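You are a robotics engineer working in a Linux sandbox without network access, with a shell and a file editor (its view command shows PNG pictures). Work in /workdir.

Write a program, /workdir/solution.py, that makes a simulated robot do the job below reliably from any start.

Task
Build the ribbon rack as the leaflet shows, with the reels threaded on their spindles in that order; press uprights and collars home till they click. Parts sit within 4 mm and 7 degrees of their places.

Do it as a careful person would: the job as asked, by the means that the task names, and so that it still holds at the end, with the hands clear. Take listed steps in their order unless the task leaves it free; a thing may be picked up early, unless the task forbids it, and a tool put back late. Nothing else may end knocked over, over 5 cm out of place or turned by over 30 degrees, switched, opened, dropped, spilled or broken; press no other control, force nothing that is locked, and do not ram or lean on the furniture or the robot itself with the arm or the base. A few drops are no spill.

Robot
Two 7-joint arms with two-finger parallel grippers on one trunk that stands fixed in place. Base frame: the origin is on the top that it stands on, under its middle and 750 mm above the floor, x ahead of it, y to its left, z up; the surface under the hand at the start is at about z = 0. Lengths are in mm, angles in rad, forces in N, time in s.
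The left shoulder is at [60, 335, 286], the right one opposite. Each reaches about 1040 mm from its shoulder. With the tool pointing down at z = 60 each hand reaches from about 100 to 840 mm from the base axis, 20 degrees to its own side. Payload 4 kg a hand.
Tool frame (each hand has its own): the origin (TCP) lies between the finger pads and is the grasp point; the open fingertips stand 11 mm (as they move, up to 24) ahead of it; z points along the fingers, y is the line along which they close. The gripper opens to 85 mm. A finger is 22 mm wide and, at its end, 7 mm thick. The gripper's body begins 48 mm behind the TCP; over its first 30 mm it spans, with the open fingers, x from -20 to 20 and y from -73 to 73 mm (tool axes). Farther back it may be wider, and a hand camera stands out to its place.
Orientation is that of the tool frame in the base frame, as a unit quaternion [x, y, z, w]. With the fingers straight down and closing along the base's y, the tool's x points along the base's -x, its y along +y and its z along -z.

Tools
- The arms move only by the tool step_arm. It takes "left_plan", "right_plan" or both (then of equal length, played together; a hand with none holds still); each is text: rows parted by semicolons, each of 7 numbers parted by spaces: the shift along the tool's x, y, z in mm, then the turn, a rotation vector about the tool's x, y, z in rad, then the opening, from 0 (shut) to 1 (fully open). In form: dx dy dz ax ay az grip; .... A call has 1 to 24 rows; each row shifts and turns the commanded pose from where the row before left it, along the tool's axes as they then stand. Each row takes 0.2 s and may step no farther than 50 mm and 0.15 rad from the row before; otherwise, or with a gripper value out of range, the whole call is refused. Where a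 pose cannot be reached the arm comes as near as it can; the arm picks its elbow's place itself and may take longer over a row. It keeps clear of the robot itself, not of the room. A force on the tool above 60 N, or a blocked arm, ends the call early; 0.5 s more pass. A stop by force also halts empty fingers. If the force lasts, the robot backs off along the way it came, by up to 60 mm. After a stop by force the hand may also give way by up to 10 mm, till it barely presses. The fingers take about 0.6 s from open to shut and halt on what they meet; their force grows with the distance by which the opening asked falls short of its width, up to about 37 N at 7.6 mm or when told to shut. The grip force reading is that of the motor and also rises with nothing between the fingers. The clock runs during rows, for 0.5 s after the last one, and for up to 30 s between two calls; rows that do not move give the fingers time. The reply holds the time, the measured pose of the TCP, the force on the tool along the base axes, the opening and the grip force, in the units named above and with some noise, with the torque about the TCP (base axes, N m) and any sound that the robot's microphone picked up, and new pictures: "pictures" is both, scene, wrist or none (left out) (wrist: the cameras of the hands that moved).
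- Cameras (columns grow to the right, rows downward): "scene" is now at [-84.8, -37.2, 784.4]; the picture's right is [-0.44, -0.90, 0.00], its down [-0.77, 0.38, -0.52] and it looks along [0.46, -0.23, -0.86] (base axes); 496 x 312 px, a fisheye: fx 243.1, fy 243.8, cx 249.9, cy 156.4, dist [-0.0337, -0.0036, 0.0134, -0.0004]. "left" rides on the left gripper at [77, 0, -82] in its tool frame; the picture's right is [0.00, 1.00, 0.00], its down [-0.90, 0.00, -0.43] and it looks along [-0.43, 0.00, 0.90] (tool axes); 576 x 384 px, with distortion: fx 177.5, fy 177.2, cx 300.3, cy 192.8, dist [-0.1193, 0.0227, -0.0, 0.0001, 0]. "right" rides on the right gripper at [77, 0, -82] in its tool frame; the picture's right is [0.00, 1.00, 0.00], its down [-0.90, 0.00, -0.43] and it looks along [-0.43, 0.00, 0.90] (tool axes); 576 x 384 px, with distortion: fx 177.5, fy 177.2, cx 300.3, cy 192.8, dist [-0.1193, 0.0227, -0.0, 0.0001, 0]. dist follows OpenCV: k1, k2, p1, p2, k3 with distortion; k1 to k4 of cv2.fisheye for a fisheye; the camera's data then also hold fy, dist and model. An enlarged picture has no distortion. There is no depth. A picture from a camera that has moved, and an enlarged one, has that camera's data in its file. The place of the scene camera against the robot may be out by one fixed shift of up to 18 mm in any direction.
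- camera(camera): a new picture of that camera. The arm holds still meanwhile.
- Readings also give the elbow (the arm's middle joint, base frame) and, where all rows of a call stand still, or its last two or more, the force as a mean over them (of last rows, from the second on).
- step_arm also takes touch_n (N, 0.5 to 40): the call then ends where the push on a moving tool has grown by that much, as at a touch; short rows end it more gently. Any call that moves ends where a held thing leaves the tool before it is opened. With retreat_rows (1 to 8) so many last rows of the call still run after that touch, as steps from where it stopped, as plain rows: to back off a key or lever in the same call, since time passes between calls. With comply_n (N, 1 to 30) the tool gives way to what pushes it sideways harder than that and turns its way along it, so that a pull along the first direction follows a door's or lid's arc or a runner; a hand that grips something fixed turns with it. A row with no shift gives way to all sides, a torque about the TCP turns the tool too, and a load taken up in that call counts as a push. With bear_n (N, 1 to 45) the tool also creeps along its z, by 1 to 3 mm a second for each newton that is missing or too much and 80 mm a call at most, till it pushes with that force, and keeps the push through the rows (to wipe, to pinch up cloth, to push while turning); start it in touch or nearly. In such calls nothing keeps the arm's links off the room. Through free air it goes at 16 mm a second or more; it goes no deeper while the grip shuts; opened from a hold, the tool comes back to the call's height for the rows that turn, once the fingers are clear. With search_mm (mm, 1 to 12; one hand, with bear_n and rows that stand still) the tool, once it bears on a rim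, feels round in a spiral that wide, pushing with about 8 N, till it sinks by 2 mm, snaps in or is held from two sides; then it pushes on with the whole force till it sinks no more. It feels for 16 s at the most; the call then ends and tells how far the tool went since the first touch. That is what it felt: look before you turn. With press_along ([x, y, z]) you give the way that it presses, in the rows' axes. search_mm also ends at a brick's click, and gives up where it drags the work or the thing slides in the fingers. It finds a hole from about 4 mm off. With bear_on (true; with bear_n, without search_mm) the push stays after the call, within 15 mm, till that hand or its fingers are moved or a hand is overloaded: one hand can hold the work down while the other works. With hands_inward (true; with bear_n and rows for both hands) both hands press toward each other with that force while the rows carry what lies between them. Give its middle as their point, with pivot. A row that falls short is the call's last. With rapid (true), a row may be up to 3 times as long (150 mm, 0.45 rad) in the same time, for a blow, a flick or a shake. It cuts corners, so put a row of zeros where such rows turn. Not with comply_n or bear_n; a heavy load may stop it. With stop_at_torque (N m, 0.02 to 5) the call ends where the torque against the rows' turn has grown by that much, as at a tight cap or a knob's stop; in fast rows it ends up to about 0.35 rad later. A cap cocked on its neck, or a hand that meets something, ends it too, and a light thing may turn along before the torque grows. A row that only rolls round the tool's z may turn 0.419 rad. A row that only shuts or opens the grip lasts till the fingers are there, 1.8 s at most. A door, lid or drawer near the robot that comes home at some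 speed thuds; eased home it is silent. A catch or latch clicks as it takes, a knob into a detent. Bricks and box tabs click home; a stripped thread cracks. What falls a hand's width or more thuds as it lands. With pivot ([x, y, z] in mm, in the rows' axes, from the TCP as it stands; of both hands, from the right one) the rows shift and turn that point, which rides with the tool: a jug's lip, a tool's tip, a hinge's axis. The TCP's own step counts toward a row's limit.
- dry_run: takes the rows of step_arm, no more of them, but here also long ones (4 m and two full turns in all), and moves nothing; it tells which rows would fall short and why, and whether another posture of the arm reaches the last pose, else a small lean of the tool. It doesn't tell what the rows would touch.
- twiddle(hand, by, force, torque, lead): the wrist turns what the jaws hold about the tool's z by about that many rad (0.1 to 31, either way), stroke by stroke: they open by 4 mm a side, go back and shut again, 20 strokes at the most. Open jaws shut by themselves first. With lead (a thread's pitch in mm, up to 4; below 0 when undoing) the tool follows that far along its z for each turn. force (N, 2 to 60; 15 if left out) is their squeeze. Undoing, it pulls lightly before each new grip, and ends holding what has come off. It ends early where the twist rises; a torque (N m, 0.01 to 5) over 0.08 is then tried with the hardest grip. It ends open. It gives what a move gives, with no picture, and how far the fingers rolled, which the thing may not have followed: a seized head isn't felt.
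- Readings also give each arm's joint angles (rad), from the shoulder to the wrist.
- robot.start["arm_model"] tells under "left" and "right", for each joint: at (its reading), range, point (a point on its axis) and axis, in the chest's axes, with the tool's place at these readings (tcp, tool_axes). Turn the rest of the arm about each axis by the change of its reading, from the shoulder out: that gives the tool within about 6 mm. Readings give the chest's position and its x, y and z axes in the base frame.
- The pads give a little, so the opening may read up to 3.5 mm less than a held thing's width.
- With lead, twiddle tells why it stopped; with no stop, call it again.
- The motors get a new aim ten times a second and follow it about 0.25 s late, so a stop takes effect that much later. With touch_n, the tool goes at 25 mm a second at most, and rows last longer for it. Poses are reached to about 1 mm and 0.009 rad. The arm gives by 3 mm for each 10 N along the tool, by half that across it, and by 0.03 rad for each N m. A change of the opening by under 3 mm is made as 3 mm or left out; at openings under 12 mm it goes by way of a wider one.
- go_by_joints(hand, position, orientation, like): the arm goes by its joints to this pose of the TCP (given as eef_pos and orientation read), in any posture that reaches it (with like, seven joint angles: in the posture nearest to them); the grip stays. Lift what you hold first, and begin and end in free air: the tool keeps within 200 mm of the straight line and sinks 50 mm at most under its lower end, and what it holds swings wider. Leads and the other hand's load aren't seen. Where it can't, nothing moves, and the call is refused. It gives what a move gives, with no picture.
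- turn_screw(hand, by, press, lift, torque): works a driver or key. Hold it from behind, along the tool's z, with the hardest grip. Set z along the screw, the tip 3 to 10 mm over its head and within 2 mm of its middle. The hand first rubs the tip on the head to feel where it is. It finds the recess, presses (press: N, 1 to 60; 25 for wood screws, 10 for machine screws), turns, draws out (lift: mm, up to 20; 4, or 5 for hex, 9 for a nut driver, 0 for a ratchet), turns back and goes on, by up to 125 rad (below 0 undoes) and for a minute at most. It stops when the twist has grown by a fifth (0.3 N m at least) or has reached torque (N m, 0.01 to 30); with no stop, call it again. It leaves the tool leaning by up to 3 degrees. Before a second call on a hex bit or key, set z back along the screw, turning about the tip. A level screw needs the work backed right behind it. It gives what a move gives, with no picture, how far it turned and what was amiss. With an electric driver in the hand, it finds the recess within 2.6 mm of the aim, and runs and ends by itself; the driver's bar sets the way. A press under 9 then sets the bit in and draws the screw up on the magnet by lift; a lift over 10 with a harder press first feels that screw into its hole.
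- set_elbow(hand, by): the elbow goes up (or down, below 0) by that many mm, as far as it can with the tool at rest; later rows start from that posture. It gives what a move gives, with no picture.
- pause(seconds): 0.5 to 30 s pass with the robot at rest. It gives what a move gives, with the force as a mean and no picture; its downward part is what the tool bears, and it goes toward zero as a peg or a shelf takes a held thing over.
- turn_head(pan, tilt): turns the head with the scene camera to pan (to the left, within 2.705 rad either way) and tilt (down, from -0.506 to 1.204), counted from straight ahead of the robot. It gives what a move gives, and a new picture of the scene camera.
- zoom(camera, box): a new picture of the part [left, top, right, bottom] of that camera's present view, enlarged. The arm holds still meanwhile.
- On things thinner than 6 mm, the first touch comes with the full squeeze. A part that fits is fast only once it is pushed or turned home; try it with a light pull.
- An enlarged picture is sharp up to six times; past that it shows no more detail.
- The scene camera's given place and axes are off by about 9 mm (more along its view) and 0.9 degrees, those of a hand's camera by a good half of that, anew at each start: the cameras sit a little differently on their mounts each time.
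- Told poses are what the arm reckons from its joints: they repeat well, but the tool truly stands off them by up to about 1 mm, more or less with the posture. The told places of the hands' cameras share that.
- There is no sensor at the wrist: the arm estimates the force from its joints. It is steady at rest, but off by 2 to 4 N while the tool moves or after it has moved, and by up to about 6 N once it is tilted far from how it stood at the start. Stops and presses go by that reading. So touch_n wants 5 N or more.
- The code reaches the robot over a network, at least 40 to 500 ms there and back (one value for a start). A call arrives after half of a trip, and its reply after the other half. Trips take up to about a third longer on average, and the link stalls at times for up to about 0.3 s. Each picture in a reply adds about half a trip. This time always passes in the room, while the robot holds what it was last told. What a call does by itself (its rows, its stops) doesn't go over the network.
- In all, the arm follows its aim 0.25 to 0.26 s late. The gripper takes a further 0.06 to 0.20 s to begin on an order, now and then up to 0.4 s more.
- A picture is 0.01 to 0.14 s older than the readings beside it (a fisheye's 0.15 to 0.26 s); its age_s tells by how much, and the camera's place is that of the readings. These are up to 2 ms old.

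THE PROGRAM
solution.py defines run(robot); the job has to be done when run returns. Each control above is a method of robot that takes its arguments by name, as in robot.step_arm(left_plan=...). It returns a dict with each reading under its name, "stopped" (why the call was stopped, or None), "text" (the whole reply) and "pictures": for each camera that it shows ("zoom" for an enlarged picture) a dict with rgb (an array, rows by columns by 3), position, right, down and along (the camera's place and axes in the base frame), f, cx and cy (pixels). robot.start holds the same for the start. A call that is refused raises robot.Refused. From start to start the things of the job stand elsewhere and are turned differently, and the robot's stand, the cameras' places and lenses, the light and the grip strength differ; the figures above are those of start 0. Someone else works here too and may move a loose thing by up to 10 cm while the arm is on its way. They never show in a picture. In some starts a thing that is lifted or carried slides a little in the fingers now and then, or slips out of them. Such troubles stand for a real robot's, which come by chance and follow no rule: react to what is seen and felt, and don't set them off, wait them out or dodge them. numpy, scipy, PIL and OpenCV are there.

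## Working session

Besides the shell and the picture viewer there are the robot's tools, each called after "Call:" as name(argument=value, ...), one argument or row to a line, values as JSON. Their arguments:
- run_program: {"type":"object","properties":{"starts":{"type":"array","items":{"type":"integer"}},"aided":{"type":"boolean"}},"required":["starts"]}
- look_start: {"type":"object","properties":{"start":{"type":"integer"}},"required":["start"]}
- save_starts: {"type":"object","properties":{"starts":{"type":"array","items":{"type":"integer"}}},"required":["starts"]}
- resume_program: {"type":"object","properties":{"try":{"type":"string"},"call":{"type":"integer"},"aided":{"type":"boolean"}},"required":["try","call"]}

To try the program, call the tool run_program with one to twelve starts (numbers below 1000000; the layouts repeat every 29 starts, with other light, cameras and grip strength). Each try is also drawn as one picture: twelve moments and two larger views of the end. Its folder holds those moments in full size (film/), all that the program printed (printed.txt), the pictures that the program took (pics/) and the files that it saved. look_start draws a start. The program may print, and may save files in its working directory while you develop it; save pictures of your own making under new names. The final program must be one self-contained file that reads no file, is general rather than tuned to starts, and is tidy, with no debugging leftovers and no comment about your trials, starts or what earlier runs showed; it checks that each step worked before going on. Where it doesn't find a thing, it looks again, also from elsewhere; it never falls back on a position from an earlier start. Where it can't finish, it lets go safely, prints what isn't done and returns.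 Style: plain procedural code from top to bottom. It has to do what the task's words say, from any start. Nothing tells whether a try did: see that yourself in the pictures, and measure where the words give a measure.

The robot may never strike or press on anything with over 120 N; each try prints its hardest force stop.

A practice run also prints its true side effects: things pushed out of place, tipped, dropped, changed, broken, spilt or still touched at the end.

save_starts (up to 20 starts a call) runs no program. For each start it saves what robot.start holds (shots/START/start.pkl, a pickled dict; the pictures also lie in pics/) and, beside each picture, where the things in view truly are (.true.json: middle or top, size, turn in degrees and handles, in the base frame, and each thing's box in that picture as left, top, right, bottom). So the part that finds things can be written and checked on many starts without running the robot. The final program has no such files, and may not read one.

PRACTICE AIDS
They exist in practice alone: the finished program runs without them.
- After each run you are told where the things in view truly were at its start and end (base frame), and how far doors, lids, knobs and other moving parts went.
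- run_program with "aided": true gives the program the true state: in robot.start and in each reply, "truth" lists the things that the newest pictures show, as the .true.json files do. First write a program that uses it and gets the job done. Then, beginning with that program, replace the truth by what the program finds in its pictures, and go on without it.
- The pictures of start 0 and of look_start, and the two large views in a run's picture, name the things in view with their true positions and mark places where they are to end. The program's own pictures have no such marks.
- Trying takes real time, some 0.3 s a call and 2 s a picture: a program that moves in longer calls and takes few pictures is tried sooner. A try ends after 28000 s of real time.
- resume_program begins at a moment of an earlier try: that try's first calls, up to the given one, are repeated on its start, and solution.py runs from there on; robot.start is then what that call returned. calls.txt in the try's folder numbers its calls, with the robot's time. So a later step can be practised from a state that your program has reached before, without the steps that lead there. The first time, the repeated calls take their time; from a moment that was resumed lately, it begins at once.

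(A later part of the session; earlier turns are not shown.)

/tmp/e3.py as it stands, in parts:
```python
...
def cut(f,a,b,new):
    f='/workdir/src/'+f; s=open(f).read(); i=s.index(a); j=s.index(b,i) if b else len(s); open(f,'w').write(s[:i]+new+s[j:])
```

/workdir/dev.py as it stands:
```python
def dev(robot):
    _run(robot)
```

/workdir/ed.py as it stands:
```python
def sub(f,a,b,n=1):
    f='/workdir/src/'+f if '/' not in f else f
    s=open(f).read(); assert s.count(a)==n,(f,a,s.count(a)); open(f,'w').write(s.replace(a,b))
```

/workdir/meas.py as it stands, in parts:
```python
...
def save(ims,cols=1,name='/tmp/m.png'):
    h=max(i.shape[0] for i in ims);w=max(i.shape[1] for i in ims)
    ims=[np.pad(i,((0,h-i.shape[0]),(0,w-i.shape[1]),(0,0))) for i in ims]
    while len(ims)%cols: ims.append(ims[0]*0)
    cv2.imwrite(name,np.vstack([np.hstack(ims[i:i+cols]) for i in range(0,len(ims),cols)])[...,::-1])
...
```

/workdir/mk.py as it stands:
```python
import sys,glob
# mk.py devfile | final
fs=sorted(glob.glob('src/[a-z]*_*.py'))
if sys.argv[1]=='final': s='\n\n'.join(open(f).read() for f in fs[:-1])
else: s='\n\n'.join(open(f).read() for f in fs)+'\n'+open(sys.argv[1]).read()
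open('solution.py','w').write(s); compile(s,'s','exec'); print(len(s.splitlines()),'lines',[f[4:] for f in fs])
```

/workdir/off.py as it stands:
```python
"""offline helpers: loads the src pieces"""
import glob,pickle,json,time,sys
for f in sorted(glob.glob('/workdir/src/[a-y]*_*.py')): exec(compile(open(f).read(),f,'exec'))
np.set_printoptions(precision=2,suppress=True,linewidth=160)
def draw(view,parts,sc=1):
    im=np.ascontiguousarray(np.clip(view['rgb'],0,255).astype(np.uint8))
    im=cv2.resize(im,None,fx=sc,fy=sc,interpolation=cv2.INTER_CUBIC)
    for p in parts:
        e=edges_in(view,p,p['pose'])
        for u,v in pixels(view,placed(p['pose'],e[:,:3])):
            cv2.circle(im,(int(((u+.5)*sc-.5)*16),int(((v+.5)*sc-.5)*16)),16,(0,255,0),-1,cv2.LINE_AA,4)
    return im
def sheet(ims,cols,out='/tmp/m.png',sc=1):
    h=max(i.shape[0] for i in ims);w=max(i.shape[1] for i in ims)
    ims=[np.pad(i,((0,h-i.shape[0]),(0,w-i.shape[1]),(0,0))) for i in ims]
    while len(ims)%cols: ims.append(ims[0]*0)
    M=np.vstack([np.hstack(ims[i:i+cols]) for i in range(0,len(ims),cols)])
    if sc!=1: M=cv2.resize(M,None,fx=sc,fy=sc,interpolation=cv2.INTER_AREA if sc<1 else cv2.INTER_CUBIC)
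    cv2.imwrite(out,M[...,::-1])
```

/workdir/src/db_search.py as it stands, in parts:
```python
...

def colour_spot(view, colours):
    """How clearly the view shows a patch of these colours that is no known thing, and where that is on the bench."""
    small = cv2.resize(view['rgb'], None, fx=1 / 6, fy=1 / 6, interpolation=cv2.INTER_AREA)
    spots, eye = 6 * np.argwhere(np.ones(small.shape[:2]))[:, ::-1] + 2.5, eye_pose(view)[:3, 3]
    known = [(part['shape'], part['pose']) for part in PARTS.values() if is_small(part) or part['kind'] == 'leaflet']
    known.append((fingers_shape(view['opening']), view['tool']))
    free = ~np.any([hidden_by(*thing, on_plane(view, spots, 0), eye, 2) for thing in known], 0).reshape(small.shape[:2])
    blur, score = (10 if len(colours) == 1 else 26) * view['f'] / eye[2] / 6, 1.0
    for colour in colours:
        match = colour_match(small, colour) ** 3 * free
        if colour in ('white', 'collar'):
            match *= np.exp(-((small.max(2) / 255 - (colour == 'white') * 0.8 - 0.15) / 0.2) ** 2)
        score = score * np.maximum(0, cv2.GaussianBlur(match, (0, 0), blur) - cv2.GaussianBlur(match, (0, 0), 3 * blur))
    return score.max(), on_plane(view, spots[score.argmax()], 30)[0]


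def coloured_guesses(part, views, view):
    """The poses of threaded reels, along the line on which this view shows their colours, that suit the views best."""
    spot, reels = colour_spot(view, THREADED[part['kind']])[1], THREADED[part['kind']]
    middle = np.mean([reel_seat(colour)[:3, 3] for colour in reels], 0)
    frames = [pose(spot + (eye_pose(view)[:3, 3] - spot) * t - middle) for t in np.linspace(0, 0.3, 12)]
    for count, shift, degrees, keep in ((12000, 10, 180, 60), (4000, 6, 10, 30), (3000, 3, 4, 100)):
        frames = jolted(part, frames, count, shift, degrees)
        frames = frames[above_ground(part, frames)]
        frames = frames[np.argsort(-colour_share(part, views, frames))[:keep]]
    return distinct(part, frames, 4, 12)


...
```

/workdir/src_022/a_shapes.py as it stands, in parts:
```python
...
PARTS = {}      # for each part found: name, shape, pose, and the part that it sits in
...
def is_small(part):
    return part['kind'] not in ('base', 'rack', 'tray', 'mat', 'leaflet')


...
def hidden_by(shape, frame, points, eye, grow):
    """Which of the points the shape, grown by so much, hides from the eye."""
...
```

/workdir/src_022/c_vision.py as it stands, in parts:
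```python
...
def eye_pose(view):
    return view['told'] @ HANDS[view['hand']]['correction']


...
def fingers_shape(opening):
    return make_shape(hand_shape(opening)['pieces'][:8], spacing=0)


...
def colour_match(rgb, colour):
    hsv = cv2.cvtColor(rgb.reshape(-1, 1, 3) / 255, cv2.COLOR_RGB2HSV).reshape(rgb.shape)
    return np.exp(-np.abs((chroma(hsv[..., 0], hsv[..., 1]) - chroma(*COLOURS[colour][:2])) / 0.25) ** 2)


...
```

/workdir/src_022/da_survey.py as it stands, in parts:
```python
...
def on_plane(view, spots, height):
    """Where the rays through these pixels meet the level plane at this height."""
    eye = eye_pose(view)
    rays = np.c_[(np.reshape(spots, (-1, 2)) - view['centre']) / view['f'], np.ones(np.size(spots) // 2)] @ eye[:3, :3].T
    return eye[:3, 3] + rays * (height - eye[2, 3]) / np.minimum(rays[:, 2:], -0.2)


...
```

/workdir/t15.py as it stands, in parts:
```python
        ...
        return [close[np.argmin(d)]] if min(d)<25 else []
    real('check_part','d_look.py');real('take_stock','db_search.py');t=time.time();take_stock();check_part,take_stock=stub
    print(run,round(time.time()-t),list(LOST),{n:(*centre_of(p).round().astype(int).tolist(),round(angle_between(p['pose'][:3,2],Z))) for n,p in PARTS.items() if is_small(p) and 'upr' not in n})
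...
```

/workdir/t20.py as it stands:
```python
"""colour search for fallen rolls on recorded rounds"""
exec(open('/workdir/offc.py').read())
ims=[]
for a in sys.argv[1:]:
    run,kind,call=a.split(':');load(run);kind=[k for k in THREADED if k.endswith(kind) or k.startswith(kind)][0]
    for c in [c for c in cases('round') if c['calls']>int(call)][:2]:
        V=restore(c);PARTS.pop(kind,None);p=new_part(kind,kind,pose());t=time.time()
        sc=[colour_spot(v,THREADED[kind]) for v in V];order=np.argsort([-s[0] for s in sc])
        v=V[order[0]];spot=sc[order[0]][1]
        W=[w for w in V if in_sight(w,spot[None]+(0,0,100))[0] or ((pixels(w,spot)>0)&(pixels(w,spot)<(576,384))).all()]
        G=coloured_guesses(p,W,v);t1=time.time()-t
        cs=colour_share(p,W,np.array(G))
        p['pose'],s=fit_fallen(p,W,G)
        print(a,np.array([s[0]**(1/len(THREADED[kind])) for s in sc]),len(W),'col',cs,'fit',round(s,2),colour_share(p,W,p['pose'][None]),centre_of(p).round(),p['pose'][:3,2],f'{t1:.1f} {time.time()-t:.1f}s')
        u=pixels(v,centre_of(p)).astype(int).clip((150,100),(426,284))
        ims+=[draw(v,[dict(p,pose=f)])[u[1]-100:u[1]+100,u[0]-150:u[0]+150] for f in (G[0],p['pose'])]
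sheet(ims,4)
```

```bash
cd /workdir; ls runs/020_start9 runs/022_start7; ls runs/020_start9/film; cat runs/020_start9/printed.txt; cat offc.py; cat /tmp/v.py
```

```text
runs/020_start9:
calls.txt
film.png
log.txt
printed.txt
sheet.pkl
solution.py

runs/022_start7:
calls.txt
cases.pkl
film
film.png
log.txt
pics
printed.txt
sheet.pkl
solution.py
Looking again: the upright 2 did not click.
Looking again: the spindle 1 is not to be seen.
Looking again: the lower roll slipped out.
Looking again: the lower roll is not to be seen.
Looking again: the lower roll is not to be seen.
Looking again: the lower roll is not to be seen.
Looking again: the lower roll is not to be seen.
Looking again: the lower roll is not to be seen.
Stopped, because the lower roll is not to be seen. Not done: lower roll, bar.
cpu 253
exec(open('/workdir/off.py').read())
def load(run):
    global CASES,PICS
    CASES,PICS=pickle.load(open(glob.glob(f'/workdir/runs/{run}*')[0]+'/cases.pkl','rb'))
    return CASES
def restore(c):
    PARTS.clear();HANDS.clear()
    STATE.update(arms=c['arms'],shoulders=c['shoulders'],chest=c['chest'],reply=c['reply'],clicks=0)
    for n,p in c['PARTS'].items(): PARTS[n]=dict({'doubts':0},**p,shape=shape_of(p['kind']))
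    for p in PARTS.values(): p['on']=PARTS.get(p['on'])
    for h,s in c['HANDS'].items(): HANDS[h]=dict(s,held=PARTS.get(s['held']))
    return [dict(PICS[i],rgb=cv2.imdecode(PICS[i]['rgb'],1).astype(np.float32)) for i in c['views']]
def cases(tag): return [c for c in CASES if c['tag']==tag]
exec(open('/workdir/offc.py').read())
load(sys.argv[1]);R=cases('round');print(len(R))
V=restore(R[int(sys.argv[2])]);sheet([draw(v,[]) for v in V],3,sc=.9)ls: cannot access 'runs/020_start9/film': No such file or directory
```

```bash
cd /workdir; python3 -c "
from PIL import Image
a=Image.open('runs/020_start9/film.png');print(a.size)
w,h=a.size
a.crop((0,int(h*0.55),w,h)).save('/tmp/a.png')"; python3 /tmp/v.py 022_start7 1; ls runs/022_start7/film
```

```text
(1280, 1000)
7
00_0s.png
01_26s.png
02_63s.png
03_89s.png
04_138s.png
05_173s.png
06_248s.png
07_314s.png
08_390s.png
09_484s.png
10_665s.png
11_744s.png
```

View /tmp/a.png

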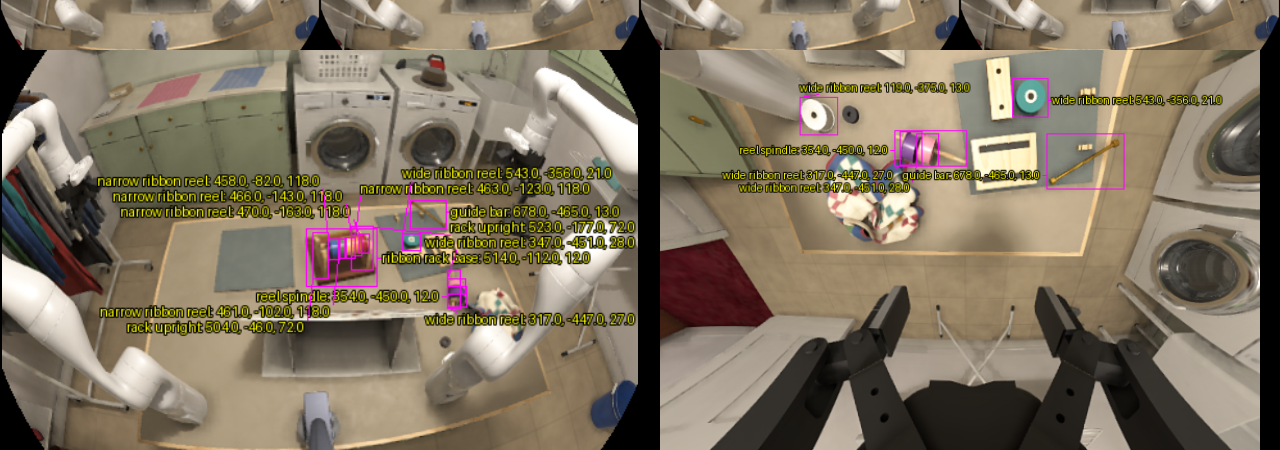

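View /tmp/m.png

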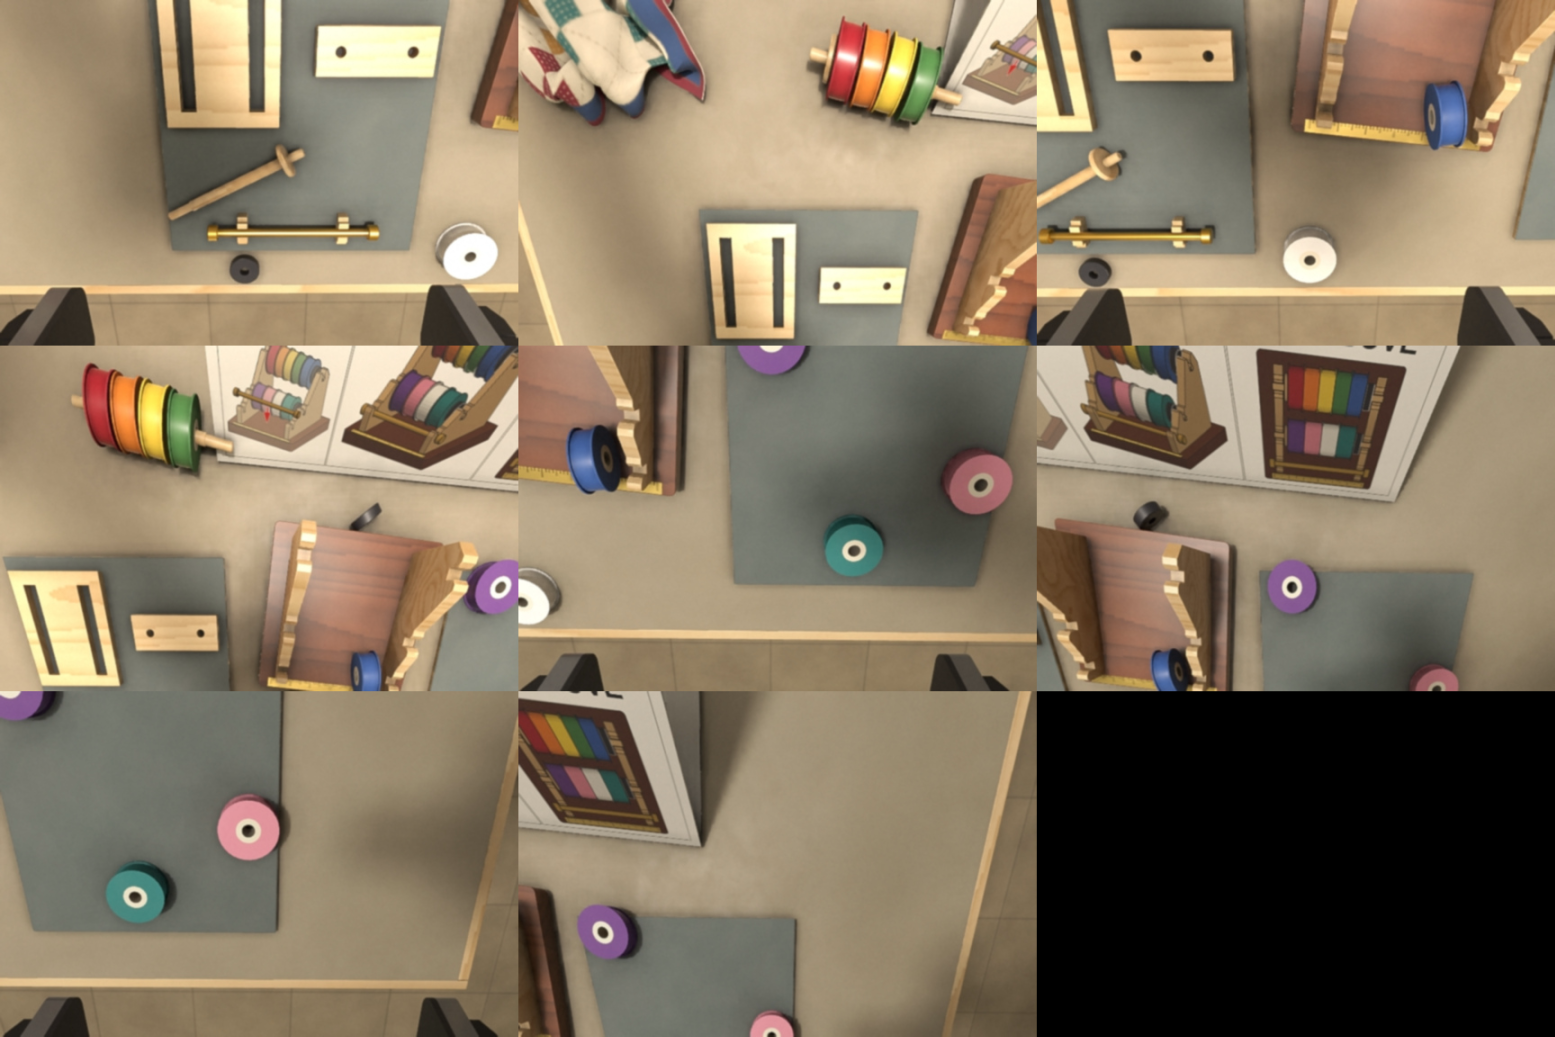

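```bash
cd /workdir; cat > /tmp/ed1.py <<'EOF'
exec(open('/tmp/e3.py').read())
sub('db_search.py', """    free = ~np.any([hidden_by(*thing, on_plane(view, spots, 0), eye, 2) for thing in known], 0).reshape(small.shape[:2])
    blur, score = (10 if len(colours) == 1 else 26) * view['f'] / eye[2] / 6, 1.0
""", """    height, size = (0, 10) if len(colours) == 1 else (35, 26)
    free = ~np.any([hidden_by(*thing, on_plane(view, spots, height), eye, 2) for thing in known], 0).reshape(small.shape[:2])
    blur, score = size * view['f'] / eye[2] / 6, 1.0
""")
EOF
cat /tmp/e3.py; python3 /tmp/ed1.py; python3 mk.py dev.py; ls runs | grep 021; grep -h "TEST DROP" runs/021_start1/log.txt runs/021_start3/log.txt; ls runs/021_start1
```

```text
exec(open('/workdir/ed.py').read())
def cut(f,a,b,new):
    f='/workdir/src/'+f; s=open(f).read(); i=s.index(a); j=s.index(b,i) if b else len(s); open(f,'w').write(s[:i]+new+s[j:])
2231 lines ['a_shapes.py', 'b_motion.py', 'c_vision.py', 'd_look.py', 'da_survey.py', 'db_search.py', 'e_handle.py', 'f_steps.py', 'g_main.py', 'z_dev.py']
021_start0
021_start1
021_start10
021_start3
021_start4
021_start8
[308 t577.7] TEST DROP upper roll 0.19632112619841907 [ 479.6 -277.1  192.5]
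[483 t903.2] TEST DROP lower roll 0.15737257233111568 [ 479.2 -260.9  139.2]
[537 t993.6] TEST DROP bar 0.2878395073413744 [ 590.9 -299.8   88.1]
[410 t753.1] TEST DROP upper roll 0.8336350715676921 [ 568.1 -136.9  183.6]
[599 t1078.9] TEST DROP lower roll 0.6725522232015696 [ 553.2 -111.1  200.1]
[643 t1162.6] TEST DROP bar 0.36193037439751785 [ 678.3 -272.4  185.9]
calls.txt
cases.pkl
film.png
log.txt
printed.txt
sheet.pkl
solution.py
```

```bash
cd /workdir; python3 t20.py 021_start1:upper:308 021_start1:lower:483 021_start3:upper:410 021_start3:lower:599 022_start7:green:283 2>&1 | cut -c1-260
```

```text
Traceback (most recent call last):
  File "/workdir/t20.py", line 5, in <module>
    run,kind,call=a.split(':');load(run);kind=[k for k in THREADED if k.endswith(kind) or k.startswith(kind)][0]
                               ~~~~^^^^^
  File "<string>", line 4, in load
FileNotFoundError: [Errno 2] No such file or directory: '/workdir/runs/021_start10/cases.pkl'
```

```bash
cd /workdir; sed -i "s#glob.glob(f'/workdir/runs/{run}\*')\[0\]#sorted(glob.glob(f'/workdir/runs/{run}*'))[0]#" offc.py; python3 t20.py 021_start1:upper:308 021_start1:lower:483 021_start3:upper:410 021_start3:lower:599 022_start7:green:283 2>&1 | cut -c1-260; df -h /workdir | tail -1; du -sh runs
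```

```text
021_start1:upper:308 [0.01 0.01 0.04 0.04 0.   0.   0.   0.  ] 4 col [0.47 0.47 0.47 0.46] fit 0.85 [0.48] [ 480. -275.   82.] [-0. -0.  1.] 0.7 1.9s
021_start1:upper:308 [0. 0. 0. 0. 0. 0. 0. 0.] 4 col [0.28 0.28 0.28 0.28] fit 0.37 [0.25] [ 517. -159.  154.] [ 0.03 -0.72 -0.7 ] 0.5 1.4s
021_start1:lower:483 [0.   0.   0.01 0.04 0.   0.   0.   0.  ] 2 col [0.81 0.8  0.8  0.79] fit 0.82 [0.76] [ 507. -193.   58.] [0.46 0.88 0.12] 0.3 0.8s
021_start1:lower:483 [0.   0.   0.04 0.04 0.05 0.03 0.   0.  ] 2 col [0.74 0.74 0.74 0.73] fit 0.73 [0.73] [490. -58.  66.] [0.16 0.99 0.  ] 0.4 0.9s
021_start3:upper:410 [0.   0.   0.06 0.   0.03 0.   0.   0.  ] 2 col [0.64 0.57 0.56 0.56] fit 0.82 [0.6] [ 575. -134.   75.] [-0.71  0.22  0.67] 0.3 0.9s
021_start3:upper:410 [0.   0.   0.04 0.   0.01 0.   0.   0.  ] 2 col [0.85 0.85 0.85 0.85] fit 0.75 [0.85] [ 581. -119.  120.] [-1.    0.09  0.04] 0.3 0.8s
021_start3:lower:599 [0.   0.   0.04 0.   0.07 0.   0.   0.  ] 2 col [0.75 0.75 0.74 0.74] fit 0.82 [0.75] [586. -55.  68.] [-1.    0.09 -0.  ] 0.4 0.9s
021_start3:lower:599 [0.   0.   0.04 0.   0.06 0.   0.   0.  ] 2 col [0.83 0.83 0.83 0.82] fit 0.81 [0.8] [587. -55.  67.] [-1.    0.09 -0.01] 0.3 0.8s
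022_start7:green:283 [0.   0.01 0.   0.   0.   0.   0.   0.  ] 1 col [0.29 0.28 0.28 0.28] fit 0.5 [0.07] [ 274. -603.   93.] [-0.59 -0.59  0.55] 0.2 0.4s
022_start7:green:283 [0. 0. 0. 0. 0. 0. 0. 0.] 4 col [0.2  0.19 0.19 0.19] fit 0.34 [0.14] [ 609. -409.   74.] [-0.93 -0.08  0.37] 0.4 1.4s
/dev/vda        252G  3.2G   79G   4% /
1.7G	runs
```

```bash
cd /workdir; cat > /tmp/ed1.py <<'EOF'
exec(open('/tmp/e3.py').read())
cut('db_search.py','def colour_spot(view','def coloured_guesses','''def colour_spot(view, colours):
    """How clearly the view shows a patch of these colours that is no known thing, and where that is on the bench."""
    height, size, surround = (0, 10, 1) if len(colours) == 1 else (35, 26, 0)
    small = cv2.resize(view['rgb'], None, fx=1 / 6, fy=1 / 6, interpolation=cv2.INTER_AREA)
    spots, eye = 6 * np.argwhere(np.ones(small.shape[:2]))[:, ::-1] + 2.5, eye_pose(view)[:3, 3]
    known = [(part['shape'], part['pose']) for part in PARTS.values() if is_small(part) or part['kind'] == 'leaflet']
    known.append((fingers_shape(view['opening']), view['tool']))
    free = ~np.any([hidden_by(*thing, on_plane(view, spots, height), eye, 2) for thing in known], 0).reshape(small.shape[:2])
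    blur, score = size * view['f'] / eye[2] / 6, 1.0
    for colour in colours:
        match = colour_match(small, colour) ** 3 * free
        if colour in ('white', 'collar'):
            match *= np.exp(-((small.max(2) / 255 - (colour == 'white') * 0.8 - 0.15) / 0.2) ** 2)
        score *= np.maximum(0, cv2.GaussianBlur(match, (0, 0), blur) - surround * cv2.GaussianBlur(match, (0, 0), 3 * blur))
    return score.max(), on_plane(view, spots[score.argmax()], 30)[0]


''')
EOF
python3 /tmp/ed1.py; python3 mk.py dev.py; python3 t20.py 021_start1:upper:308 021_start1:lower:483 021_start3:upper:410 021_start3:lower:599 022_start7:green:283 2>&1 | cut -c1-260; cat off.py
```

```text
2231 lines ['a_shapes.py', 'b_motion.py', 'c_vision.py', 'd_look.py', 'da_survey.py', 'db_search.py', 'e_handle.py', 'f_steps.py', 'g_main.py', 'z_dev.py']
021_start1:upper:308 [0.02 0.02 0.06 0.06 0.   0.   0.   0.  ] 4 col [0.47 0.47 0.46 0.46] fit 0.8 [0.42] [ 481. -273.   82.] [-0.01 -0.05  1.  ] 0.7 1.8s
021_start1:upper:308 [0.   0.   0.   0.01 0.   0.07 0.   0.01] 3 col [0.78 0.78 0.77 0.77] fit 0.69 [0.74] [427. -45. 119.] [0.14 0.99 0.  ] 0.5 1.1s
021_start1:lower:483 [0.   0.   0.02 0.1  0.01 0.1  0.   0.  ] 2 col [0.82 0.81 0.79 0.79] fit 0.83 [0.74] [ 506. -192.   57.] [0.47 0.87 0.14] 0.3 0.8s
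021_start1:lower:483 [0.   0.01 0.07 0.06 0.09 0.06 0.   0.  ] 2 col [0.74 0.74 0.74 0.73] fit 0.73 [0.73] [490. -58.  66.] [0.16 0.99 0.  ] 0.3 0.8s
021_start3:upper:410 [0.   0.01 0.09 0.01 0.05 0.   0.   0.  ] 2 col [0.64 0.57 0.56 0.56] fit 0.82 [0.6] [ 575. -134.   75.] [-0.71  0.22  0.67] 0.3 0.9s
021_start3:upper:410 [0.   0.01 0.1  0.01 0.11 0.01 0.   0.  ] 3 col [0.86 0.85 0.84 0.84] fit 0.66 [0.85] [ 581. -119.  120.] [-0.99  0.09  0.04] 0.4 0.9s
021_start3:lower:599 [0.   0.01 0.09 0.01 0.11 0.01 0.   0.  ] 2 col [0.75 0.75 0.74 0.74] fit 0.82 [0.75] [586. -55.  68.] [-1.    0.09 -0.  ] 0.4 0.9s
021_start3:lower:599 [0.   0.02 0.06 0.   0.12 0.   0.   0.  ] 2 col [0.85 0.85 0.83 0.82] fit 0.82 [0.82] [587. -55.  67.] [-1.    0.09 -0.01] 0.3 0.8s
022_start7:green:283 [0.01 0.11 0.01 0.13 0.01 0.02 0.   0.01] 2 col [0.74 0.73 0.73 0.73] fit 0.65 [0.7] [ 295. -291.   23.] [ 0.19  0.98 -0.05] 0.3 0.8s
022_start7:green:283 [0.01 0.02 0.01 0.02 0.02 0.02 0.   0.  ] 5 col [0.33 0.32 0.32 0.32] fit 0.29 [0.29] [ 512. -197.  139.] [-0.01 -0.46 -0.89] 0.5 1.5s
"""offline helpers: loads the src pieces"""
import glob,pickle,json,time,sys
for f in sorted(glob.glob('/workdir/src/[a-y]*_*.py')): exec(compile(open(f).read(),f,'exec'))
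np.set_printoptions(precision=2,suppress=True,linewidth=160)
def draw(view,parts,sc=1):
    im=np.ascontiguousarray(np.clip(view['rgb'],0,255).astype(np.uint8))
    im=cv2.resize(im,None,fx=sc,fy=sc,interpolation=cv2.INTER_CUBIC)
    for p in parts:
        e=edges_in(view,p,p['pose'])
        for u,v in pixels(view,placed(p['pose'],e[:,:3])):
            cv2.circle(im,(int(((u+.5)*sc-.5)*16),int(((v+.5)*sc-.5)*16)),16,(0,255,0),-1,cv2.LINE_AA,4)
    return im
def sheet(ims,cols,out='/tmp/m.png',sc=1):
    h=max(i.shape[0] for i in ims);w=max(i.shape[1] for i in ims)
    ims=[np.pad(i,((0,h-i.shape[0]),(0,w-i.shape[1]),(0,0))) for i in ims]
    while len(ims)%cols: ims.append(ims[0]*0)
    M=np.vstack([np.hstack(ims[i:i+cols]) for i in range(0,len(ims),cols)])
    if sc!=1: M=cv2.resize(M,None,fx=sc,fy=sc,interpolation=cv2.INTER_AREA if sc<1 else cv2.INTER_CUBIC)
    cv2.imwrite(out,M[...,::-1])
```

```bash
cd /workdir; rm -rf src_024; cp -r src src_024; cat dev.py; rm -f runs/01*/cases.pkl runs/023*/cases.pkl
```

```text
def dev(robot):
    _run(robot)
```

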